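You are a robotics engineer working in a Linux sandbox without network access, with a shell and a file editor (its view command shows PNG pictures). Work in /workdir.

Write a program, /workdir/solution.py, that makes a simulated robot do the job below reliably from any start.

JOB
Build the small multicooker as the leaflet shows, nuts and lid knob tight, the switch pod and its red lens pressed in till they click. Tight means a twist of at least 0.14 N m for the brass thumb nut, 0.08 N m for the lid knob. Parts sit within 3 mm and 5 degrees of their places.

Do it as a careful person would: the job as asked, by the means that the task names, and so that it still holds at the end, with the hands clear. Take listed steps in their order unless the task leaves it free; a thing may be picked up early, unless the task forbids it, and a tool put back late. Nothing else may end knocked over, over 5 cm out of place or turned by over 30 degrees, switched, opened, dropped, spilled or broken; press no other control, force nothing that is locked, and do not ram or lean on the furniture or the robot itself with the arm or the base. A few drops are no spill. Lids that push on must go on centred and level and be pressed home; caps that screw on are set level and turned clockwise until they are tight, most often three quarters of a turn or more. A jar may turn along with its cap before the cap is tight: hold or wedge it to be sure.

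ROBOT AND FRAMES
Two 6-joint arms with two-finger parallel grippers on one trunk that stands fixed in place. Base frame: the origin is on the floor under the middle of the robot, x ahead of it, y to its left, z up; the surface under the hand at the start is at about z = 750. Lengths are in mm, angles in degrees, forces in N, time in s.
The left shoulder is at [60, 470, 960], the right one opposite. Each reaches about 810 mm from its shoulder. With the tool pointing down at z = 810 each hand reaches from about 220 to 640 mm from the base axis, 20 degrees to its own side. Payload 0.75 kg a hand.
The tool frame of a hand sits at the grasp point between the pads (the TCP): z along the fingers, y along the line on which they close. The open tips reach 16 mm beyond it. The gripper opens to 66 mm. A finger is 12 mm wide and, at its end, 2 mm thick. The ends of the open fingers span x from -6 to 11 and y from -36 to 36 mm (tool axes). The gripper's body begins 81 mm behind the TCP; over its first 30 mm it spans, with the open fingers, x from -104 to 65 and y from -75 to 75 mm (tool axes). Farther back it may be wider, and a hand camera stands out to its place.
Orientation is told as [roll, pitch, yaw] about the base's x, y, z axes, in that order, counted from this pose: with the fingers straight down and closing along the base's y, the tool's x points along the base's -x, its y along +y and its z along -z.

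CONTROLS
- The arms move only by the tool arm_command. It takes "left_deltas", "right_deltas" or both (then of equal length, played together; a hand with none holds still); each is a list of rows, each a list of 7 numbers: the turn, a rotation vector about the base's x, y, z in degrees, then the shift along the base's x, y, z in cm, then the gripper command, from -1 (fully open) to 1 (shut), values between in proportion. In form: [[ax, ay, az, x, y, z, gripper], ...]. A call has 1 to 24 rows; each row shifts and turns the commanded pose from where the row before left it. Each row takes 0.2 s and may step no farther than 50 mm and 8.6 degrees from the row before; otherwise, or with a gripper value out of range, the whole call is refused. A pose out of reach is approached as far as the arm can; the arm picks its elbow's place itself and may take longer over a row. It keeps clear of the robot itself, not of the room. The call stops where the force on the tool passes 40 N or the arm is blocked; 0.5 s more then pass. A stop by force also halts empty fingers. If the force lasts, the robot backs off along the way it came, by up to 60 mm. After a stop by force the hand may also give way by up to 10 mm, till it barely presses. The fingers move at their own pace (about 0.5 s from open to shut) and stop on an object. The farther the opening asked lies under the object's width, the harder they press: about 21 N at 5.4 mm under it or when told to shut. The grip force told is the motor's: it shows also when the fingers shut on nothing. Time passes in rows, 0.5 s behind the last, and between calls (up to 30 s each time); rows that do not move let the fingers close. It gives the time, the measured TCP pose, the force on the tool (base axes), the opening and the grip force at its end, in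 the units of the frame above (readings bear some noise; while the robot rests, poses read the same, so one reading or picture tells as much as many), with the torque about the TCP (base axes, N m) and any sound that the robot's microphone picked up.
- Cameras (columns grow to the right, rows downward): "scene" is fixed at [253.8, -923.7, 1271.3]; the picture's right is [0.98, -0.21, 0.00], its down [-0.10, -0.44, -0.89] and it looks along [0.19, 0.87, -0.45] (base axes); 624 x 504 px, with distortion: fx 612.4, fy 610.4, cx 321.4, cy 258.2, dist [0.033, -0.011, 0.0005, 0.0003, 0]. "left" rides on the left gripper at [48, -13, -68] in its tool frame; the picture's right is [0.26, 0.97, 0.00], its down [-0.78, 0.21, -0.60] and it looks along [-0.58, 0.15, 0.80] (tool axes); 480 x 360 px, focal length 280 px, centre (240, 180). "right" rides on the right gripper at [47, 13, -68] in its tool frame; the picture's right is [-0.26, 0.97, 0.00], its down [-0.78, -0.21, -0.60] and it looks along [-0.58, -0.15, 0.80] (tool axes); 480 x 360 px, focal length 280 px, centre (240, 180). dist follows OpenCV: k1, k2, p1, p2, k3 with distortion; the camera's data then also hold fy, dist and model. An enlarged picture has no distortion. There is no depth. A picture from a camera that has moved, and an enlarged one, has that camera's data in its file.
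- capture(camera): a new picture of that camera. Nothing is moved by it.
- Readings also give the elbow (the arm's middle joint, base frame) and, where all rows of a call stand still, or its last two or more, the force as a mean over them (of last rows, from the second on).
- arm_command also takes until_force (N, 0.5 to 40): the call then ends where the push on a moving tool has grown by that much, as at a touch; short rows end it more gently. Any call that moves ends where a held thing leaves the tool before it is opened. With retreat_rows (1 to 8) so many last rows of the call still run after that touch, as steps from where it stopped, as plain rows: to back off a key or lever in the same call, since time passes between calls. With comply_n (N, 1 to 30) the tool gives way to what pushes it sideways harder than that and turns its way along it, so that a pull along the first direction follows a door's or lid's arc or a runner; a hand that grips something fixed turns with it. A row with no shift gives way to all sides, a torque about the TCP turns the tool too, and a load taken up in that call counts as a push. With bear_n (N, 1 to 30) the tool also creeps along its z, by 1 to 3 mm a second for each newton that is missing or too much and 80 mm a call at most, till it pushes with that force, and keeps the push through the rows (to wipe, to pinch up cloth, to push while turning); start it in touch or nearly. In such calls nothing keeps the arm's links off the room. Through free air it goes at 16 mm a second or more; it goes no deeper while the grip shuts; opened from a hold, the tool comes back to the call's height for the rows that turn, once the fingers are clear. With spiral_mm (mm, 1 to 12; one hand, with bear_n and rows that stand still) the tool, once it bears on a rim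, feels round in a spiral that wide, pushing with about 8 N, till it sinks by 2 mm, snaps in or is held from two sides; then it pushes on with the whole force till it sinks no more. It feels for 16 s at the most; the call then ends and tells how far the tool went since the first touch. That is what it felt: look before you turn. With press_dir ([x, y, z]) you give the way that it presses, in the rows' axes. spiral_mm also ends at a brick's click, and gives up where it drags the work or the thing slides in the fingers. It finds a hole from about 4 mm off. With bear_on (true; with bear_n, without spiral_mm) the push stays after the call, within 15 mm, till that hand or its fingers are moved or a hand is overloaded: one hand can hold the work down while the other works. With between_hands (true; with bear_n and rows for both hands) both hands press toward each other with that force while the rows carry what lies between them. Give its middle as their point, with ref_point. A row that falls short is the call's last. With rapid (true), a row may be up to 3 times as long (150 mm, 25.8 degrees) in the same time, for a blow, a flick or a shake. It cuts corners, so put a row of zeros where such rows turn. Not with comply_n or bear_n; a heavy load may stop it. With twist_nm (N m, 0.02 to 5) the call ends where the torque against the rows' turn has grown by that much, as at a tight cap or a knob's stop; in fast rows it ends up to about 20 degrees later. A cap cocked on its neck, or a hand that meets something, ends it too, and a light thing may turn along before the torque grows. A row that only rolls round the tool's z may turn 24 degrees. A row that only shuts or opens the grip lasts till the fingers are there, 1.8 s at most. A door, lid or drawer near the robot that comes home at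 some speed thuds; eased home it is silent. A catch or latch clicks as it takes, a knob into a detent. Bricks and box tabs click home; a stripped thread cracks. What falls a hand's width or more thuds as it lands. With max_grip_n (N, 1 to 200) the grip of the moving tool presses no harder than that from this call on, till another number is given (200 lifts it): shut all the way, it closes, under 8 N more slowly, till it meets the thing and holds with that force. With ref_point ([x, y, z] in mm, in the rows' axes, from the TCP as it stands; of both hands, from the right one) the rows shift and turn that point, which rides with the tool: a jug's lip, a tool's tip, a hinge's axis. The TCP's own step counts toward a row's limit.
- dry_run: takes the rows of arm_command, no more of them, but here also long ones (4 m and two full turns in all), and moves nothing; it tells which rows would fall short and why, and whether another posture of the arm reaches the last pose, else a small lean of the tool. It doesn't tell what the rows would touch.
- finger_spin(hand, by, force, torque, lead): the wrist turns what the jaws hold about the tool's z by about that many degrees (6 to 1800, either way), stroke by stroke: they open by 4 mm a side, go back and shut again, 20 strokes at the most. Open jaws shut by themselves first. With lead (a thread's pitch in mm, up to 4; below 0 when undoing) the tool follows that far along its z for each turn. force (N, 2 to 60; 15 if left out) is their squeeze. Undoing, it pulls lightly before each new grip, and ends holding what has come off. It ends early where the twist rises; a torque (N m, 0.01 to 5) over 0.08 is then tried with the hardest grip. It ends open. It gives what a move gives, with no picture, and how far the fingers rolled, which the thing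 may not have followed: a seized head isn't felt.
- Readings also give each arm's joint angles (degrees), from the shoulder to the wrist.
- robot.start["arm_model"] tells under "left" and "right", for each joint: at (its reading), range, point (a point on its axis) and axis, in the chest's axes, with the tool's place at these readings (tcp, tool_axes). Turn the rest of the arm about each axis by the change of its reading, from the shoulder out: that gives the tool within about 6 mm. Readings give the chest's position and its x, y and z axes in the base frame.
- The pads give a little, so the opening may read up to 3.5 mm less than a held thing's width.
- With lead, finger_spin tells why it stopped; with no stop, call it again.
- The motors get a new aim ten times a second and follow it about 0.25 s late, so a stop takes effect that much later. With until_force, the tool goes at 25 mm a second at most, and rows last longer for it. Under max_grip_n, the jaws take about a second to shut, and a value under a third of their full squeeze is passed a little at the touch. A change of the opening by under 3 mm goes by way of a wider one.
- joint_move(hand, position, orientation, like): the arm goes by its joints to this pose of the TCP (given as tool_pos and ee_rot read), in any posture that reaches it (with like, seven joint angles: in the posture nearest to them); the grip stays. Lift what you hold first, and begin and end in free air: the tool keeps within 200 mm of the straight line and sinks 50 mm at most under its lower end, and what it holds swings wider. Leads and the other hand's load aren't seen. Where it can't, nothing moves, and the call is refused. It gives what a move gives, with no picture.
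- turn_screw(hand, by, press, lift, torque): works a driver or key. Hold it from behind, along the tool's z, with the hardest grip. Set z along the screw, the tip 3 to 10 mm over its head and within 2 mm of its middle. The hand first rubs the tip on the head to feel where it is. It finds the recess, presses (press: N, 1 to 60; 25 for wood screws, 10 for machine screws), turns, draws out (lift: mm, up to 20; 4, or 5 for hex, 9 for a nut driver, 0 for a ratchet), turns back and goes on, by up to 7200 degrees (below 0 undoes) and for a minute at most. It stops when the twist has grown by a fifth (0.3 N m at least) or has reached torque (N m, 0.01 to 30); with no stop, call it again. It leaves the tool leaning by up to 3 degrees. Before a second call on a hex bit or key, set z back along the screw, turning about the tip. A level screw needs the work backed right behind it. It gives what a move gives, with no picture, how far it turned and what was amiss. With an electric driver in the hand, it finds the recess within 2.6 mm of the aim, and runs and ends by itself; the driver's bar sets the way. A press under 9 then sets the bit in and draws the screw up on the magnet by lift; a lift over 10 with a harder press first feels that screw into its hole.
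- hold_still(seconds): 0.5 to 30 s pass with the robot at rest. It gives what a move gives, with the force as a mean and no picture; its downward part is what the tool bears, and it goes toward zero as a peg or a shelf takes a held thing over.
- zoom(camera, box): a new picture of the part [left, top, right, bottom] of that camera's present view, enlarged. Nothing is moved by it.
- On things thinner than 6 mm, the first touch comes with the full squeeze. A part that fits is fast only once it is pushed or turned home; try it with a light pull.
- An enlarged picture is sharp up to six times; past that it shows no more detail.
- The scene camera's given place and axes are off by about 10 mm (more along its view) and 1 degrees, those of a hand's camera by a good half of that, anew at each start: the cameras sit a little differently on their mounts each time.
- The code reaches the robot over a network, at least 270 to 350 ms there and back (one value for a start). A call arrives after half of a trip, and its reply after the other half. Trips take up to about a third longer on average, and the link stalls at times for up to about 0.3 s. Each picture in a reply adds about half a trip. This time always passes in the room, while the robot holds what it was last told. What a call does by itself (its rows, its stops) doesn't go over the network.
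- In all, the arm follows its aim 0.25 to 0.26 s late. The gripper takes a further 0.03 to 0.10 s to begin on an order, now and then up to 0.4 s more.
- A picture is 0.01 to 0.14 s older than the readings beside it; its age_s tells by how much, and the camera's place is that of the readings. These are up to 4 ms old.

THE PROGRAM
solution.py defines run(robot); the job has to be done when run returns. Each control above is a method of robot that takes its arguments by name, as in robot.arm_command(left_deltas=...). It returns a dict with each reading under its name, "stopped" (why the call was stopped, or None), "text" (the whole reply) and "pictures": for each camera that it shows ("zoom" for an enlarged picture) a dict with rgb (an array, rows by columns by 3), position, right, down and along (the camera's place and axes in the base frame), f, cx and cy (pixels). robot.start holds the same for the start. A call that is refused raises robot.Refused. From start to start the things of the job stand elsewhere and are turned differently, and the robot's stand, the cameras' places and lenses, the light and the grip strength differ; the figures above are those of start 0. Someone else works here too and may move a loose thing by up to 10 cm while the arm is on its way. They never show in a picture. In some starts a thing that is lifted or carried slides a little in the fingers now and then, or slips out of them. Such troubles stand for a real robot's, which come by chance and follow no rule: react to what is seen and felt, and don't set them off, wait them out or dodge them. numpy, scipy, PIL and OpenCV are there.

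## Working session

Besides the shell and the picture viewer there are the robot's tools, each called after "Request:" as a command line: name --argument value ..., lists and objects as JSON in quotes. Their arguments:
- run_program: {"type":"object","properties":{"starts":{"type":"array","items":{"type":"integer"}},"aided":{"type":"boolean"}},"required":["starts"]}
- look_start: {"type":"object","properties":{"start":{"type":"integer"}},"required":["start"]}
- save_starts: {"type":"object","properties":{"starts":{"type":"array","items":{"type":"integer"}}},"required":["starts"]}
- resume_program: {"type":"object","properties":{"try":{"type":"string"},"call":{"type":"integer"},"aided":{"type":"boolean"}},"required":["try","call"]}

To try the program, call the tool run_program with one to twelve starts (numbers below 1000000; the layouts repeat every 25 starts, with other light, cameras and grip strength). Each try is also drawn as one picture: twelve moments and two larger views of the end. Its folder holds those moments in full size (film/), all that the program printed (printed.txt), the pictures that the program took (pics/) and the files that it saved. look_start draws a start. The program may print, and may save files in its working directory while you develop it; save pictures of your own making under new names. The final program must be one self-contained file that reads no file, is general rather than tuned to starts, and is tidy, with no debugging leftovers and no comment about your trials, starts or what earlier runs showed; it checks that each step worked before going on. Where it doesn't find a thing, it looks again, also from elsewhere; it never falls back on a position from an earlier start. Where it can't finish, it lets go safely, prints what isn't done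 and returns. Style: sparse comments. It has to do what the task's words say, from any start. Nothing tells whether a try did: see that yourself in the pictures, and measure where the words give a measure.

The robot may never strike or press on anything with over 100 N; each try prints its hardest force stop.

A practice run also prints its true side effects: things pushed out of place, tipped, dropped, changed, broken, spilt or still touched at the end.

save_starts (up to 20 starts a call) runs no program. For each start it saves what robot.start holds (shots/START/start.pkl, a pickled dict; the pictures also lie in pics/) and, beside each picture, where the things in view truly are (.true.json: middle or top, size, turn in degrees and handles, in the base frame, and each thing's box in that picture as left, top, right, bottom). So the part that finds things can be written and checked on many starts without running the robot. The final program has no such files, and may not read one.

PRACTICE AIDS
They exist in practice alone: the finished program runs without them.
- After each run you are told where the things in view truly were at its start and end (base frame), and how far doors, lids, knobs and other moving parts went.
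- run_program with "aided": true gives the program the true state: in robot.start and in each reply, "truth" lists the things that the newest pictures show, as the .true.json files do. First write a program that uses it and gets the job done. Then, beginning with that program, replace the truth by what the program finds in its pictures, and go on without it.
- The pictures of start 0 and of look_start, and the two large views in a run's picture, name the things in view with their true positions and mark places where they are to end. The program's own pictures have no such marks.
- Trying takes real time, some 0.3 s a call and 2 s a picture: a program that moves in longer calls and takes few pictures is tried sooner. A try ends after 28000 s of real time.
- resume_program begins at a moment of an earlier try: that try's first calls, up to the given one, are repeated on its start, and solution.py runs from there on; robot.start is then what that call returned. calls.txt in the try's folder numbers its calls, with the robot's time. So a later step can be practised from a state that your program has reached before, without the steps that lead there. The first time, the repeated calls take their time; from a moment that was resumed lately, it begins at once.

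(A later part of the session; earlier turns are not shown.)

```bash
cd /workdir && cat src/j_job.py
```

```text
# ---------------------------------------------------------------- the job

class Thread:
    """The twist that a screwed part needs, its turns, the finger tips' height over its seat and how far they press down."""

    def __init__(self, twist, turns, tips, press):
        self.twist, self.turns, self.tips, self.press = twist, turns, tips, press


class Step:
    """A part, the part that takes it and its seat there.

    `entry` is the height over the seat at which it goes in, `free` that at which it is let go.
    A `loose` part has so much play that it has to be centred by sight; a `blind` one hides its seat.
    The `dodges` are the offsets from the seat that are tried one after the other.
    """

    def __init__(self, name, parent, seat, entry, free=0.0, thread=None, loose=False, blind=False, dodges=(np.eye(4),) * 4):
        self.name, self.parent, self.seat, self.entry = name, parent, pose(seat), entry
        self.free, self.thread, self.loose, self.blind, self.dodges = free, thread, loose, blind, dodges


STEPS = [Step("spring", "base", (0, 0, 20.0), 5),
         *[Step("spacer", "base", (*post, 20.0), 27) for post in POSTS],
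         Step("plate", "base", (0, 0, 34.0), 13),
         *[Step("nut", "base", (*post, 39.0), 8, 6.3, Thread(0.14, 6.3, 11.5, 0)) for post in POSTS],
         Step("thermostat", "plate", (0, 0, -10.1), 12, 9),
         Step("shell", "base", (0, 0, 20.0), 7, dodges=pose((0, 0, 0), rot(2, [0, 3, -3, 6, -6]))),
         Step("pod", "base", (-108, 0, 12.0), 9.5, 4),
         Step("lens", "pod", (0, 0, 40.0), 6, 5),
         Step("pot", "shell", (0, 0, 28.1), 60, loose=True),
         Step("lid", "pot", (0, 0, 69.3), 7, loose=True, blind=True),
         Step("knob", "lid", (0, 0, 33.1), 7.9, 2.0, Thread(0.08, 2.4, 15.0, 8), loose=True),
         Step("cup", "shell", (0, 101.8, 30.8), 15),
         Step("holder", "shell", (0, -101.85, 30.8), 15),
         Step("paddle", "holder", (0, 0, 2.0), 44, dodges=pose(np.outer([0, 3.5, -3.5, 0], EY)))]


def step_of(name):
    return next(step for step in STEPS if step.name == name)


def seat_in_base(name):
    return np.eye(4) if name == "base" else seat_in_base(step_of(name).parent) @ step_of(name).seat


@functools.lru_cache(4)
def union(parts):
    """The shape made of these shapes at their offsets."""
    return Shape(*[piece.moved(np.array(offset)) for shape, offset in parts for piece in shape.pieces])


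class Screwing:
    """A part that has been set on its thread: the hand that turns it, that hand's first pose and the degrees left."""

    def __init__(self, step, hand):
        self.step, self.hand, self.thing, self.tool = step, hand, hand.held, hand.tool
        self.left, self.caught = 360.0 * step.thread.turns, False


class Job(Worker):
    """Builds the cooker."""

    def __init__(self, robot):
        super().__init__(robot)
        self.site, self.kept, self.fixed, self.done = None, [], [], 0
        self.screwing, self.adrift, self.trusted = None, False, False

    @property
    def base(self):
        return self.world.all("base")[0]

    def seat(self, step):
        return self.world.all(step.parent)[0].T @ step.seat

    def cooker(self, loose=False):
        """The shape of what is built, the loose parts only if asked for."""
        parts = [t for t in self.world.things if t is self.base or (t.built and (loose or not t.loose))]
        return union(tuple((t.shape, tuple(np.round(apply(inv(self.base.T), t.T[:3, 3]), 2))) for t in parts))

    # ---- getting over setbacks

    def insist(self, action, *arguments):
        """Does something, and tries again after a setback."""
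        for left in range(11, -1, -1):
            self.attempt = None
            try:
                return action(*arguments)
            except Exception as setback:
                print("Setback: %s" % setback)
                if not left:
                    raise
                if self.attempt:
                    self.world.shunned.append(self.attempt)
                self.regain()

    def regain(self):
        """Takes the hands back from what they were at, and notes what they have lost."""
        for hand in self.hands:
            where = apply(hand.tool, TIP)
            if self.screwing and hand is self.screwing.hand:
                hand.held = None
            elif hand.held and not hand.gripping:
                hand.held.lose(where)
                hand.held = None
            if hand.held is None and hand.width == 0:
                self.rig.set_fingers(hand, hand.opening + SPARE, slack=True)
            if self.world and self.world.room(arm_balls(hand, hand.tool, carried_balls(hand)), [hand.held], 20.0).min() < 15:
                self.rig.line(hand, shifted(hand.tool, 25 * EZ) if hand.held else hover(hand.tool), 8.0, touching=True)

    def find_again(self):
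        """Looks for the cooker if it seems to have moved, and for the parts that are lost."""
        world, base, things = self.world, self.base, self.world.things
        if self.adrift:
            whole = Thing(Kind("cooker", self.cooker(True), 1, []))
            world.things, world.obstacles[1:] = [t for t in things if not t.built] + [whole], [(whole.shape, base.T)]
            try:
                self.find([whole], [], base.T[:3, 3])
            finally:
                world.things, world.obstacles[1:] = things, []
            self.shift_cooker(gap(base.T, whole.T), base.T[:3, 3])
            self.adrift, self.trusted, base.built = False, True, self.done > 0
        for thing in things:
            if thing.T is None:
                self.find([thing], [], thing.last)

    # ---- fetching

    def planner(self, thing):
        return Planner(self.world, self.hands, thing, self.kept, self.fixed)

    def fetch(self, thing, aside=False, step=None):
        """Takes the part in the grip that gets it to the step's seat; with `aside`, only sets it down out of the way."""
        step = step or step_of(thing.kind.name)
        for _ in range(16):
            planner = self.planner(thing)
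            seat = self.site @ seat_in_base(step.name) if aside else self.seat(step)
            move = planner.plan(shifted(seat, step.free * EZ), step.entry - step.free + 12, step.thread is not None, aside)
            if not self.clear(*planner.blockers(move), thing) and (planner.holder or self.pick(thing, move)):
                self.attempt = move.hand, move.goal @ move.grip.T
                if move.final:
                    return move
                self.lay(thing, move)
                if aside:
                    return None
        raise Setback("the %s does not get nearer to its place" % thing.kind.name)

    def clear(self, things, outlines, waiting):
        """Sets the smallest of these things down outside the outlines, or else notes it as fixed; tells whether there was any."""
        kept, fixed = self.kept, self.fixed
        for thing in sorted(things, key=lambda t: t.shape.radius)[:1]:
            self.kept, self.fixed = kept + outlines, fixed + [waiting]
            try:
                self.fetch(thing, True)
            except Impasse:
                fixed = fixed + [thing]
            finally:
                self.kept, self.fixed = kept, fixed
        return bool(things)

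    def make_way(self):
        """Sets aside those parts that the finished cooker would shut in."""
        world, base = self.world, self.base
        whole = union(tuple((KINDS[name].shape, tuple(seat_in_base(name)[:3, 3])) for name in ("shell", "pod", "lid", "knob", "cup", "holder")))
        for thing in [t for t in world.things if not t.built and t.kind.name != "shell"]:
            now = self.planner(thing).first[0].min()
            world.obstacles.append((whole, base.T))
            later = self.planner(thing).first[0].min()
            world.obstacles.pop()
            if later > now + (25 if thing.shape.radius > 45 else 8):
                self.clear([thing], [], base)

    def place_base(self):
        """Slides the base to where one arm can work all round it."""
        world, base, crowd = self.world, self.base, None
        for _ in range(20):
            if crowd is None or any(t in self.fixed for t in crowd):
                self.site = choose_site(world, self.hands, self.fixed)
                self.kept = [apply(self.site, np.r_[ring_points(125, 0, 24), BASE.points[::20]])]
            if norm(gap(base.T, self.site)) < 8:
                base.T = upright(base.T, MAT_Z)
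                self.site, base.built = base.T, True
                return
            way = np.vstack([apply(T, BASE.points[::20]) for T in (base.T, self.site)])
            crowd = [t for t in world.things if t.kind.name not in ("base", "paddle") and in_the_way(t, base.T, self.site[None])[0]]
            if not self.clear(crowd, [way], base):
                self.slide(base, way)
        raise Setback("the base does not get to its place")

    def slide(self, base, way):
        planner, whole = self.planner(base), gap(base.T, self.site)
        costs = np.array([planner.options(nudged(base.T, whole * share))[0][0] for share in np.linspace(0, 1, 7)])
        costs = costs[0] + np.maximum.accumulate(costs)[2:] + np.linspace(16, 0, 5)[:, None, None]
        demand(costs.min() < np.inf, "no hand can slide the base")
        k, h, g = np.unravel_index(costs.argmin(), costs.shape)
        hand = self.hands[h]
        moves = [Move(hand, planner.grips[g], nudged(base.T, whole * share / 6), True) for share in range(1, k + 3)]
        things, outlines = (sum(lists, []) for lists in zip(*map(planner.blockers, moves)))
        if not self.clear(things, outlines + [way], base) and self.pick(base, moves[-1]):
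            try:
                self.line(hand, moves[-1].goal @ inv(hand.hold), 10.0, touching=True)
            finally:
                self.release(hand)
                base.T = upright(base.T, MAT_Z)
            self.confirm(base, hand)

    # ---- fitting

    def shows(self, fit):
        """Whether enough of the cooker is in sight to go by the fit; if it is, the cooker has to be there."""
        self.adrift = fit.length > 250 and fit.share < 0.28 and not self.trusted
        demand(not self.adrift, "the cooker is not where it was")
        return fit.length > 250 and fit.share > 0.28

    def find_cooker(self, views, others):
        """Measures the base with what is firm on it as a whole."""
        T = self.base.T
        others = [(shape, U) for shape, U in others if not any(t.built and not t.loose and t.T is U for t in self.world.things)]
        cooker = self.cooker()
        stayed = snap(cooker, views, T, spread_of([0.2, 0.2, 0.4], [1, 1, 0.6]), others, 1.6)
        moved = hunt(cooker, views, T, spread_of([0.2, 0.2, 1.6], [4, 4, 0.6]), others, 8.0)
        turned = max(moved.T @ pose((0, 0, 0), rot(2, np.arange(-12, 12.1, 1.5))),
                     key=lambda U: evidence(cooker, views, U, np.zeros((1, 3)), 1.2)[0])
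        moved = max(moved, snap(cooker, views, turned, spread_of([0.2, 0.2, 1.5], [1.5, 1.5, 0.6]), others, 1.6), key=lambda f: f.share)
        fit = moved if moved.share > stayed.share + min(0.07, 100 / (moved.length + 1)) else stayed
        if self.shows(fit):
            self.shift_cooker(gap(T, fit.T), T[:3, 3])

    def find_parent(self, step, views, others):
        """Measures the part that has the step's seat, and lets what is built follow it; returns the seat's pose."""
        parent = self.world.all(step.parent)[0]
        others = [(shape, T) for shape, T in others if shape is not parent.shape]
        play = 2.0 if parent.loose else 1.0
        spread = about(spread_of([0.25, 0.25, 0.5], [play, play, 0.5]), parent.T, self.seat(step)[:3, 3])
        fit = (hunt if parent.loose else snap)(parent.shape, views, parent.T, spread, others, 2 * play)
        if fit.length < 150 or fit.share < 0.3 or step.blind:
            return self.seat(step)
        self.shift_cooker(gap(parent.T, fit.T), parent.T[:3, 3], parent.loose)
        return fit.T @ step.seat

    def shift_cooker(self, change, pivot, only_loose=False):
        for thing in self.world.things:
            if thing.built and (thing.loose or not only_loose):
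                thing.T = nudged(thing.T, change * [0, 0, 1, 1, 1, 0], pivot)

    def line_up(self, step, hand, dodge):
        """Brings the held part just over its seat, looking at both; returns the pose that it is to get, offset by `dodge`."""
        thing, radius, planned = hand.held, hand.held.shape.radius + 10, hand.hold
        for look in range(4):
            views = [self.look(hand)] if look == 0 or radius > 50 else []
            if radius <= 50:
                views.append(self.look_closely(hand, apply(hand.tool @ hand.hold, thing.kind.middle) - 5 * EZ, radius))
            self.size_up(hand, views[-1:], self.world.solids([thing]))
            slide = hand.hold @ inv(planned)
            demand(norm(turn_of(slide[:3, :3])) < 6 and norm(apply(slide, TIP) - TIP) < 3.5, "the %s has slid in the fingers" % step.name)
            T = hand.tool @ hand.hold
            if look == 0:
                self.find_cooker(views, self.world.solids([thing]) + [(thing.shape, T)])
            seat = thing.kind.matched(self.find_parent(step, views, self.world.solids([thing]) + [(thing.shape, T)]), T)
            if step.thread:
                seat = pose(seat[:3, 3], turn_to(hand.tool[:3, 2], -EZ) @ T[:3, :3])
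            seat = seat @ dodge
            over = shifted(seat, (step.entry + 4) * EZ)
            if look and norm(gap(T, over) * [1, 1, 1, 1, 1, 0.5]) < 1.2 + 0.5 * look:
                break
            self.line(hand, over @ inv(hand.hold), 6.0, point=over[:3, 3])
        return seat

    def lower(self, hand, seat, height, step=2.5):
        """Presses the held part toward this height over the seat; returns the height that it gets to."""
        goal = shifted(seat, height * EZ)
        self.line(hand, goal @ inv(hand.hold), step, point=goal[:3, 3], touching=True)
        return (hand.tool @ hand.hold)[2, 3] - seat[2, 3]

    def wiggle(self, hand, seat, level, radius):
        """Circles about the seat with the held part pressed toward this level."""
        sway = 0 if hand.held.kind.round else np.degrees(0.7 * radius / hand.held.shape.radius)
        Ts = [nudged(seat, np.r_[0, 0, sway * np.sin(2.5 * a), radius * np.cos(a), radius * np.sin(a), level])
              for a in np.linspace(0, 2.4 * np.pi, 13)]
        stopped = self.rig.follow({hand: hand.readings_for(np.array(Ts) @ inv(hand.hold))}, rest=0, touching=True)
        demand(not stopped, stopped)

    def gauge(self, step, hand):
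        """Where the held part is seen to be, counted from its seat."""
        thing, T, seat = hand.held, self.base.T, self.seat(step)[:3, 3]
        views = [self.look(hand)]
        views.append(self.look_closely(hand, apply(hand.tool @ hand.hold, thing.kind.middle) - 5 * EZ, thing.shape.radius + 14))
        held = self.size_up(hand, views[1:], self.world.solids([thing])).T
        fit = snap(self.cooker(), views, T, about(spread_of([0.3, 0.3, 0.5], [1, 1, 1.5]), T, seat), [(thing.shape, held)], 2.5)
        return held[:3, 3] - (apply(fit.T @ inv(T), seat) if fit.share > 0.28 else seat)

    def sink(self, step, hand, seat, radius):
        """Lowers the held part to where it is to be let go, circling if it sticks; tells whether it got there."""
        for height in [step.entry - 4.5] * int(step.entry - step.free > 4) + [step.free - 2]:
            limit = max(height + 3.3, step.entry - 10)
            reached = self.lower(hand, seat, height, 2.5 if height > step.entry - 15 else 5.0)
            if reached > limit and not self.rig.snapped:
                self.wiggle(hand, seat, max(height, reached - 3.5), radius)
                reached = self.lower(hand, seat, height)
            if reached > limit and not self.rig.snapped:
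                return False
        return True

    def ease_in(self, step, hand, seat):
        """As `sink`, but by sight and with no push to the side, which would break the pod out of its catch."""
        for height in (step.free - 2, step.free - 4.5):
            self.lower(hand, seat, height)
            off = self.gauge(step, hand)
            if self.rig.snapped or off[2] < step.entry - 1:
                return True
            if norm(off[:2]) > 1.3:
                break
        return False

    def insert(self, step, hand):
        """Lowers the held part onto its seat."""
        thing = hand.held
        for radius, dodge in zip((1.8, 2.6, 1.8, 3.2, 2.6), step.dodges):
            seat, self.rig.snapped = self.line_up(step, hand, dodge), False
            entered = self.ease_in(step, hand, seat) if step.name == "lens" else self.sink(step, hand, seat, radius)
            upside_down = False
            if entered and step.name == "nut":
                self.lower(hand, seat, -3)
                upside_down = self.gauge(step, hand)[2] < step.free / 2
            if (entered and not upside_down) or (step.blind and radius > 3):
                thing.clicked = self.rig.snapped
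                return
            self.line(hand, shifted(seat, (step.entry + 8) * EZ) @ inv(hand.hold), 5.0)
            if upside_down:
                hand.hold = hand.taken = hand.hold @ thing.kind.over
                raise Setback("the nut is upside down")
        raise Setback("the %s does not go in" % step.name)

    def latch(self, new=None):
        """Presses home what has popped out of its catch again, and the new part."""
        rig = self.rig
        things = [t for name in ("pod", "lens") for t in self.world.all(name) if t.built or t is new]
        for _ in range(3):
            for thing in things:
                if not thing.clicked:
                    thing.clicked = self.press(thing)
                    demand(thing.clicked, "the %s does not click" % thing.kind.name)
                elif rig.pops and self.press(thing):
                    rig.pops -= 1
        if rig.pops:
            print("The pod or its lens may not be fast.")
        rig.pops = 0

    # ---- screwing

    def roll_range(self, hand, tool):
        """The angles between which the wrist is free to roll with the tool at this pose."""
        angles, spin = np.arange(-160, 161, 10.0), hand.chain.side * hand.readings_for(tool)[5]
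        balls = arm_balls(hand, tool @ pose(R=rot(2, angles - spin)), BODY_BALLS)[:, :len(BODY_BALLS)]
        barred = angles[self.world.room(balls).min(1) < 3]
        return barred[barred < spin].max(initial=-170) + 10, barred[barred > spin].min(initial=170) - 10

    def regrip(self, work, spin, offset):
        """Lets go of the part on its thread, rolls to `spin` and grips it anew.

        The part comes to lie `offset` from the wrist's axis, toward the middle of the pads.
        """
        step, hand, thing = work.step, work.hand, work.thing
        self.rig.set_fingers(hand, hand.grip.opening, slack=True)
        hand.held = None
        self.rig.roll(hand, spin, 23)
        seat = self.seat(step)
        T = thing.T = shifted(seat, step.free * max(work.left, 0) / (360 * step.thread.turns) * EZ)
        views = [self.look_closely(hand, thing.middle, thing.shape.radius + 11)]
        fit = snap(thing.shape, views, T, about(spread_of(0.5, [2.5, 2.5, 1.0]), T, T[:3, 3]), (), 4.0)
        if fit.share > 0.35:
            self.shift_cooker(gap(T, fit.T) * [0, 0, 0, 1, 1, 0], T[:3, 3], step.loose)
            thing.T = pose(np.r_[fit.T[:2, 3], T[2, 3]])
            work.caught |= work.left < 360 * (step.thread.turns - 1.2)
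        elif not work.caught:
            self.screwing = None
            raise Setback("the %s does not show on its thread" % step.name)
        R = turn_to(hand.tool[:3, 2], -EZ) @ hand.tool[:3, :3]
        aim = np.r_[thing.T[:2, 3], seat[2, 3] + step.thread.tips] - R @ [offset, 0, TIP[2]]
        if step.loose:
            aim += np.clip(self.off_axis(thing) + R @ [offset, 0, 0], -1.5, 1.5)
        self.settle(hand, pose(aim, R), 6.0, 1.2)
        self.rig.set_fingers(hand, 0, slack=True)
        demand(hand.gripping, "the fingers missed the %s" % step.name)
        hand.held, hand.hold = thing, inv(hand.tool) @ thing.T
        if step.thread.press:
            self.line(hand, shifted(hand.tool, -step.thread.press * EZ), 4.0, touching=True)

    def screw(self, work):
        """Turns the part down stroke by stroke till the twist rises, then tightens it."""
        hand, thread, rig = work.hand, work.step.thread, self.rig
        (low, high), idle, firm = self.roll_range(hand, work.tool), [0.05], 0
        if hand.held is None:
            self.travel(hand, shifted(work.tool, 30 * EZ))
            self.find_cooker([self.look(hand)], self.world.solids())
            self.regrip(work, low, 1.5)
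        while True:
            before = hand.spin
            stopped = rig.roll(hand, high, 23 if work.left - (high - before) > 250 else 12, twist_nm=0.04)
            work.left -= hand.spin - before
            idle += [] if stopped else [hand.twist]
            for _ in range(4 if stopped or work.left < -400 else 0):
                self.regrip(work, min(hand.spin, high - 36), TIP[0])
                twists = []
                while len(twists) < 6 and max(twists, default=0) < 1.5 * thread.twist:
                    rig.roll(hand, hand.spin + 6, 2)
                    twists.append(hand.twist - np.median(idle))
                firm += max(twists) > 1.1 * thread.twist
                if firm > 1:
                    return
                if max(twists) < 0.6 * thread.twist:
                    break
            if work.left < -1300:
                print("The %s may not be tight." % work.step.name)
                return
            self.regrip(work, low, 1.5)

    # ---- the whole

    def off_axis(self, thing):
        """The shift that brings the part onto the cooker's axis."""
        return (self.world.all("shell")[0].T - thing.T)[:3, 3] * [1, 1, 0]

    def inspect(self, step, thing, hand):
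        """Tells whether the part lies on its seat, with a look from elsewhere in case of doubt."""
        shape, views, sights = thing.shape, [], []
        for look in range(2):
            if look or shape.radius > 60 or step.loose:
                hand, _ = self.look_at(thing.middle, 130 + shape.radius, sights)
            sights.append(unit(thing.middle - hand.camera[:3, 3]))
            views.append(self.look(hand))
            if shape.radius < 50:
                views.append(self.look_closely(hand, thing.middle, shape.radius + 14))
            self.find_cooker(views, self.world.solids())
            self.find_parent(step, views, self.world.solids())
            seat, others = thing.kind.matched(self.seat(step), thing.T), self.world.solids([thing])
            play = 2.5 if step.loose else 1.0
            seated = hunt(shape, views, seat, spread_of([0.2, 0.2, 1], [play, play, 0.6]), others, 2.4 * play)
            Ts = [shifted(seated.T, EZ * height) for height in np.arange(0, min(step.entry, 30) + 3, 4.0)]
            fit = max((snap(shape, views, T, about(spread_of(2, [play, play, 2.5]), T, apply(T, thing.kind.middle)), others, 2.0)
                       for T in Ts), key=lambda f: f.share)
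            off, thing.T = gap(seated.T, fit.T), fit.T
            lifted = off[5] + np.radians(norm(off[:2])) * norm(thing.kind.hull[:, :2]).max()
            if seated.share > 0.35 and (lifted < 3.5 or seated.share > fit.share - 0.03) and norm(gap(seat, seated.T)[3:]) < 2.6 * play:
                thing.T = pose(np.r_[seated.T[:2, 3], seat[2, 3]], self.seat(step)[:3, :3])
                return True
        return False

    def centre(self, step, thing):
        """Brings a loose part onto the cooker's axis: the fingers close about that place, but short of a grip."""
        for _ in range(5):
            off = self.off_axis(thing)
            if norm(off) < (1.1 if step.thread else 1.6):
                return
            planner = Planner(self.world, self.hands, thing, self.kept, self.world.things)
            hand, grip = planner.cheapest(*(a[0] for a in planner.options(shifted(thing.T, off), push=unit(off))))
            goal = shifted(thing.T, off) @ grip.T
            hand.width = grip.opening + 2 * norm(off)
            self.travel(hand, hover(goal))
            self.look(hand)
            self.settle(hand, hover(goal, 0.3), 20.0, 2.5)
            self.settle(hand, goal, 8.0, 0.6)
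            for width in (grip.width + 1.5, grip.opening):
                self.rig.set_fingers(hand, width)
            self.back_off(hand)
            self.inspect(step, thing, hand)

    def mount(self, step):
        """Fetches a part for the step and sets it on its seat; returns the part and the hand that still holds it."""
        loose = [thing for thing in self.world.all(step.name) if not thing.built]
        held = [hand.held for hand in self.hands if hand.held in loose]
        thing = (held or sorted(loose, key=lambda t: norm(t.middle - self.seat(step)[:3, 3])))[0]
        move = self.fetch(thing, step=step)
        self.travel(move.hand, shifted(move.goal, (step.entry - step.free + 12) * EZ) @ inv(move.hand.hold))
        self.insert(step, move.hand)
        return thing, move.hand

    def build(self, step):
        self.find_again()
        if not self.base.built:
            self.place_base()
        self.fixed = []
        if step.name == "shell" and not any(hand.held for hand in self.hands):
            self.make_way()
        thing, hand = (self.screwing.thing, self.screwing.hand) if self.screwing else self.mount(step)
        if step.thread:
            self.screwing = self.screwing or Screwing(step, hand)
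            self.screw(self.screwing)
        self.release(hand)
        self.latch(thing)
        if not self.inspect(step, thing, hand):
            if step.blind:
                pot = self.world.all("pot")[0]
                pot.T = pose(np.r_[thing.T[:2, 3] + 2.5 * unit(thing.T[:2, 2]), pot.T[2, 3]])
            demand(thing.clicked or (step.thread and self.screwing.left < 500), "the %s is not on its seat" % step.name)
            thing.T = self.seat(step)
        thing.built, thing.loose = True, step.loose
        self.screwing, self.trusted = None, False

    def work(self):
        if self.world is None:
            self.insist(self.survey)
        for step in STEPS[self.done:]:
            self.insist(self.build, step)
            self.done, self.world.shunned = self.done + 1, []
            if step.loose:
                self.insist(self.centre, step, self.world.all(step.name)[0])

    def withdraw(self):
        """Sets down what is still held, and parks both hands."""
        for hand in self.hands:
            if hand.held:
                self.fetch(hand.held, True)
        for hand in self.hands if self.world else ():
            self.travel(hand, parking(hand))

    def let_go(self):
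        """Lowers what is still held till it touches, and lets go of it there."""
        for hand in self.hands:
            if hand.held:
                fall = apply(hand.tool @ hand.hold, hand.held.kind.hull)[:, 2].min() - TABLE_Z
                self.rig.line(hand, shifted(hand.tool, -fall * EZ), 5.0, touching=True, until_force=10)
                self.rig.set_fingers(hand, hand.grip.opening, slack=True)
                self.rig.line(hand, hover(hand.tool), 10.0)


def run(robot):
    job = Job(robot)
    try:
        job.work()
        print("The multicooker is built.")
    except Exception as setback:
        print("Not done: %s (%s)" % (", ".join(step.name for step in STEPS[job.done:]), setback))
        job.regain()
    try:
        job.insist(job.withdraw)
    except Exception as setback:
        print("The hands are not parked (%s)" % setback)
        job.let_go()
```

```bash
cd /workdir && cat src/i_skills.py
```

```text
# ---------------------------------------------------------------- looking, taking and setting down

# For the left camera: its place, the heading of its sight and its angle from the vertical.
SURVEY = [(290, 420, 1050, 5, 22), (290, 220, 1060, 0, 22), (300, 30, 1040, -10, 28), (500, 150, 1050, 60, 22),
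          (560, 480, 1050, -70, 15), (620, 230, 1040, -140, 8), (600, 480, 1050, 130, 8)]
SURVEY_PAIRS = [(0, 2), (1, 1), (2, 0), (3, 4), (5, 6), (4, 3), (6, 5)]


def parking(hand):
    return pose([340, -hand.chain.side * 530, 1010], tool_axes(0))


def demand(condition, complaint):
    if not condition:
        raise Setback(complaint)


class Worker:
    """Moves one arm at a time, finds the parts, takes them and sets them down."""

    def __init__(self, robot):
        self.rig = Rig(robot)
        self.hands, self.world, self.white, self.attempt = self.rig.hands, None, {}, None

    # ---- moving

    def travel(self, hand, goal):
        for mover, T in [(other, parking(other)) for other in self.hands if other is not hand] + [(hand, goal)]:
            if mover is hand or norm(gap(mover.tool, T)) > 25:
                mover.drift = np.eye(4)
                self.world.shunned.append((mover, T))
                stopped = self.rig.follow({mover: route(self.world, mover, T, 30.0 if mover.held else 45.0)})
                demand(not stopped, stopped)
                self.world.shunned.pop()

    def line(self, hand, goal, step=12.0, **options):
        stopped = self.rig.line(hand, goal, step, **options)
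        demand(not stopped, stopped)

    def settle(self, hand, goal, step, tolerance):
        """Brings the finger tips to where they are at the goal; returns what is left, in the tool's axes."""
        for tries in range(6):
            left = (apply(goal, TIP) - apply(hand.tool, TIP)) @ goal[:3, :3]
            near = np.abs(left * [1, 0.7, 0.9]).max() < tolerance and (tries or norm(gap(hand.tool, goal)[:3]) < 2)
            if near or tries == 5 or (tries > 1 and left[2] > 4):
                return left
            self.line(hand, goal, step)

    # ---- looking

    def view_of(self, hand, picture, camera):
        view, tool = View(picture, camera, self.white[hand]), camera @ inv(self.rig.cal.mount(hand.name))
        if hand.held:
            view.hiders = [(FINGER, tool @ np.diag([1, side, 1, 1]) @ pose(EY * (hand.opening + 1) / 2)) for side in (1, -1)]
        else:
            for corners in finger_corners(hand.opening, 2.0):
                view.cover(apply(tool, corners))
        return view

    def look(self, hand):
        picture = self.rig.shoot(hand)
        self.rig.locate(hand, picture, learn=hand.held is None)
        return self.view_of(hand, picture, hand.camera)

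    def look_closely(self, hand, point, radius):
        """An enlarged view of what lies within the radius of the point."""
        lens = self.rig.robot.start["pictures"][hand.name]
        local, frame = apply(inv(hand.camera), point), np.array(lens["rgb"].shape[1::-1]) / 2
        half = frame * np.clip(radius * lens["f"] / local[2] / frame[1], 1 / 6, 1)
        middle = np.clip(local[:2] / local[2] * lens["f"] + [lens["cx"], lens["cy"]], half, 2 * frame - half)
        picture = self.rig.shoot(hand, np.r_[middle - half, middle + half] if half[0] < frame[0] else None)
        return self.view_of(hand, picture, hand.camera)

    def look_at(self, point, distance, avoid=()):
        """Goes to look at the point; returns the hand and its line of sight."""
        hand, T, sight = vantage(self.world, [hand for hand in self.hands if hand.held is None], point, distance, avoid)
        hand.width = FULL_OPEN
        self.travel(hand, T)
        return hand, sight

    def survey(self):
        """Calibrates both arms on the mat's grid and finds the mat and all parts."""
        rig, cal, shots = self.rig, self.rig.cal, []
        for lower in (0, 35):
            for pair in SURVEY_PAIRS:
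                ways = {}
                for hand, (x, y, z, towards, slant) in zip(self.hands, (SURVEY[k] for k in pair)):
                    side = -hand.chain.side
                    camera = pose([x, side * y, z - lower], rot(2, side * towards) @ rot(1, 180 - slant) @ rot(2, 90))
                    ways[hand] = hand.track(camera @ inv(cal.mount(hand.name)))
                rig.follow(ways)
                shots += [(hand, hand.q, rig.shoot(hand)) for hand in self.hands]
            if min(cal.begin([(hand.name, q, picture) for hand, q, picture in shots]).values()) > 2:
                break
        else:
            raise Setback("the mat's grid does not show")
        rig.follow({hand: hand.track(parking(hand)) for hand in self.hands})
        for hand in self.hands:
            pictures = [picture for h, _, picture in shots if h is hand]
            self.white[hand] = np.median(np.log(4.0 + np.vstack([p["rgb"][mat_pixels(np.float32(p["rgb"]))] for p in pictures])), 0)
            mount, T = cal.mount(hand.name), np.eye(4)
            fingers = View(dict(pictures[0], rgb=np.uint8(np.median([p["rgb"] for p in pictures], 0))), mount)
            for reach in (6, 3, 1.5):
                fit = refine(OPEN_FINGERS, [fingers], T, np.eye(4), about(spread_of(0.3, 3), T, mount[:3, 3]), reach=reach)
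                T = fit.T
            if fit.share > 0.8:
                cal.pin(hand.name, TIP - apply(T, TIP))
        views = []
        for hand, q, picture in shots:
            camera = cal.locate(hand.name, q, picture, False)
            views.append(self.view_of(hand, picture, cal.camera(hand.name, q)[0] if camera is None else camera))
        self.world = World(find_mat(views, cal.x[30:]))
        self.find(self.world.things, views)
        self.world.fence_leaflet()

    def find(self, things, views, near=None):
        """Finds these parts in the views, and takes more where too little shows; first about `near`, if given."""
        world, spots, probed = self.world, self.world.spots(25.0).reshape(-1, 3) + 8 * EZ, []
        for thing in things:
            thing.T = None
        unseen, area, fresh, hunches = np.ones(len(spots), bool), (None, 0.0), list(views), []
        for _ in range(30):
            for thing in [thing for thing in things if thing.T is None and fresh]:
                stand = thing.kind.name == "paddle" and area[0] is None
                merit, T = detect(world, thing, views, *((world.origin + STAND, 30.0) if stand else area))
                if merit > (0.32 if thing.shape.radius > 30 or area[1] == 25 else 0.45):
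                    thing.T = T
                elif merit > 0.15:
                    hunches.append((merit, thing, apply(T, thing.kind.middle)))
            missing = [thing for thing in things if thing.T is None]
            if not missing:
                return
            for view in fresh:
                unseen &= ~(view.shows(spots, world.solids()) & (norm(spots - view.camera[:3, 3]) < 1.5 * view.f))
            hunches = sorted((h for h in hunches if h[1].T is None and all(norm(h[2] - p) > 15 for p in probed)), key=lambda h: -h[0])
            wanted = unseen * (1 + 30 * (norm(spots - near) < 130) if near is not None else 1)
            worth = (norm(spots[:, None] - spots) < 110) @ wanted * unseen
            close = hunches and (hunches[0][0] > 0.3 or worth.max() < 8)
            if not close and not unseen.any():
                break
            point = hunches[0][2] if close else near if near is not None and not views else spots[worth.argmax()]
            unseen &= norm(spots - point) > 40
            probed.append(point)
            try:
                hand, _ = self.look_at(point, max(190, 3 * hunches[0][1].shape.radius) if close else 290)
            except Setback:
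                fresh = []
                continue
            fresh = [self.look(hand)] + ([self.look_closely(hand, point, hunches[0][1].shape.radius + 25)] if close else [])
            views, area = views + fresh, (point, 25 if close else 220)
        raise Setback("the %s cannot be found" % missing[0].kind.name)

    def confirm(self, thing, hand):
        """Measures the part under the hand anew; tells whether it still is where it was thought to be."""
        before, shape, others = thing.T, thing.shape, self.world.solids([thing])
        views = [self.look(hand)]
        if shape.radius > 60:
            spread = about(spread_of([0.6, 0.6, 1.5], [2.5, 2.5, 1]), before, apply(hand.tool, TIP))
            fit = snap(shape, views, before, spread, others, 4.0)
            found = fit.share > 0.42
        else:
            views.append(self.look_closely(hand, thing.middle, shape.radius + 12))
            merit, fit = search(self.world, thing.kind, views, np.r_[thing.middle[:2], self.world.floor(thing.middle)], others, before)
            found = merit > 0.33
        if not found:
            thing.lose(thing.middle)
            self.find([thing], views[:1], thing.last)
            return False
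        thing.T = thing.kind.matched(fit.T, before)
        return norm(gap(before, thing.T) / [8, 8, 8, 8, 8, 4]) < 1

    def size_up(self, hand, views, others):
        """Measures how the part sits in the hand."""
        shape, tool, pivot = hand.held.shape, hand.tool, apply(hand.tool, TIP - 3 * EZ)
        before = tool @ hand.taken

        def fitted(T, loose):
            spread = about(spread_of(np.array([1.2, 1.7, 1.2]) * loose, np.array([1.0, 0.4, 1.0]) * loose, tool[:3, :3]), T, pivot)
            twist = np.r_[T[:3, 2], 0, 0, 0] * (4.0 if hand.held.kind.name == "paddle" else 0.0)
            return snap(shape, views, T, spread + np.outer(twist, twist), others, 1.5 + shape.radius / 30)

        fit = fitted(before, 1)
        if fit.share < (0.5 if shape.radius > 60 else 0.6):
            offsets = np.array(list(itertools.product(np.arange(-9, 10, 1.5), [0], np.arange(-4.5, 13, 1.5)))) @ tool[:3, :3].T
            Ts = [nudged(before, np.r_[tool[:3, :3] @ [a, b, 0], 0, 0, 0], pivot)
                  for a in ((-6, -3, 0, 3, 6) if shape.radius > 60 else (0,)) for b in range(-30, 31, 5)]
            if hand.held.kind.name == "paddle":
                Ts += list(before @ pose((0, 0, 0), rot(2, np.arange(-35, 36, 10.0))))
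            scores = np.array([evidence(shape, views, T, offsets, 1.0) for T in Ts])
            slid = max((fitted(shifted(Ts[k], offsets[scores[k].argmax()]), 1.5) for k in np.argsort(-scores.max(1))[:3]),
                       key=lambda f: f.share)
            if slid.share > fit.share + (0.12 if shape.radius > 60 else 0.08) + 15 / (slid.length + 50):
                fit, hand.taken = slid, inv(tool) @ slid.T
        demand(fit.share > 0.33, "the %s does not show in the hand" % hand.held.kind.name)
        hand.hold = inv(tool) @ fit.T
        return fit

    # ---- handling

    def pick(self, thing, move):
        """Takes the part, unless it has moved; tells whether it did."""
        hand, grip = move.hand, move.grip
        hand.width, self.attempt = grip.opening, (hand, thing.T @ grip.T)
        self.travel(hand, hover(thing.T @ grip.T))
        if not self.confirm(thing, hand):
            return False
        goal = thing.T @ grip.T
        self.settle(hand, hover(goal, 0.3), 20.0, 2.5)
        left = self.settle(hand, goal, 8.0, 1.0)
        demand(norm(left) < 3, "the fingers do not get round the %s" % thing.kind.name)
        self.rig.set_fingers(hand, 0)
        hand.grip = grip
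        demand(hand.gripping and hand.opening < grip.width + 3, "the fingers missed the %s" % thing.kind.name)
        hand.held = thing
        hand.hold = hand.taken = shifted(inv(grip.T), left * [1, 0, 1])
        return True

    def release(self, hand):
        hand.held.T = hand.tool @ hand.hold
        self.rig.set_fingers(hand, hand.grip.opening, slack=True)
        hand.held = None
        self.back_off(hand)

    def back_off(self, hand):
        tool = hand.tool
        self.line(hand, hover(tool, 0.25), 6.0, rest=0, touching=True)
        self.line(hand, hover(tool), 20.0)

    def lay(self, thing, move):
        """Sets the held part down on the table."""
        hand = move.hand
        self.travel(hand, shifted(move.goal, 14 * EZ) @ inv(hand.hold))
        self.size_up(hand, [self.look_closely(hand, apply(hand.tool @ hand.hold, thing.kind.middle), thing.shape.radius + 12)],
                     self.world.solids([thing]))
        goal = thing.kind.matched(move.goal, hand.tool @ hand.hold)
        self.line(hand, shifted(goal, 6 * EZ) @ inv(hand.hold), 8.0, rest=0)
        self.line(hand, shifted(goal, -1.2 * EZ) @ inv(hand.hold), 3.0, touching=True)
        self.release(hand)
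        thing.T = shifted(goal, -thing.kind.drop * EZ)

    def press(self, thing):
        """Presses a part home with the finger tips, harder and harder; tells whether it clicked."""
        planner = Planner(self.world, self.hands, thing, [], self.world.things, thing.kind.presses)
        hand, grip = planner.cheapest(*planner.first)
        hand.width, self.attempt = grip.opening, (hand, thing.T @ grip.T)
        self.travel(hand, hover(thing.T @ grip.T, 0.6))
        views = [self.look(hand), self.look_closely(hand, thing.middle, thing.shape.radius + 12)]
        fit = snap(thing.shape, views, thing.T, about(spread_of(2, [2, 2, 1.5]), thing.T, thing.middle), self.world.solids([thing]), 3.0)
        goal = shifted(thing.T @ grip.T, (apply(fit.T, thing.kind.middle) - thing.middle) * (fit.share > 0.35))
        self.rig.snapped = False
        self.settle(hand, shifted(goal, 5 * EZ), 12.0, 0.8)
        self.line(hand, shifted(goal, EZ), 3.0, touching=True)
        for _ in range(7):
            if self.rig.snapped or self.rig.bear_down(hand, 2.0):
                break
        self.back_off(hand)
        return self.rig.snapped
```

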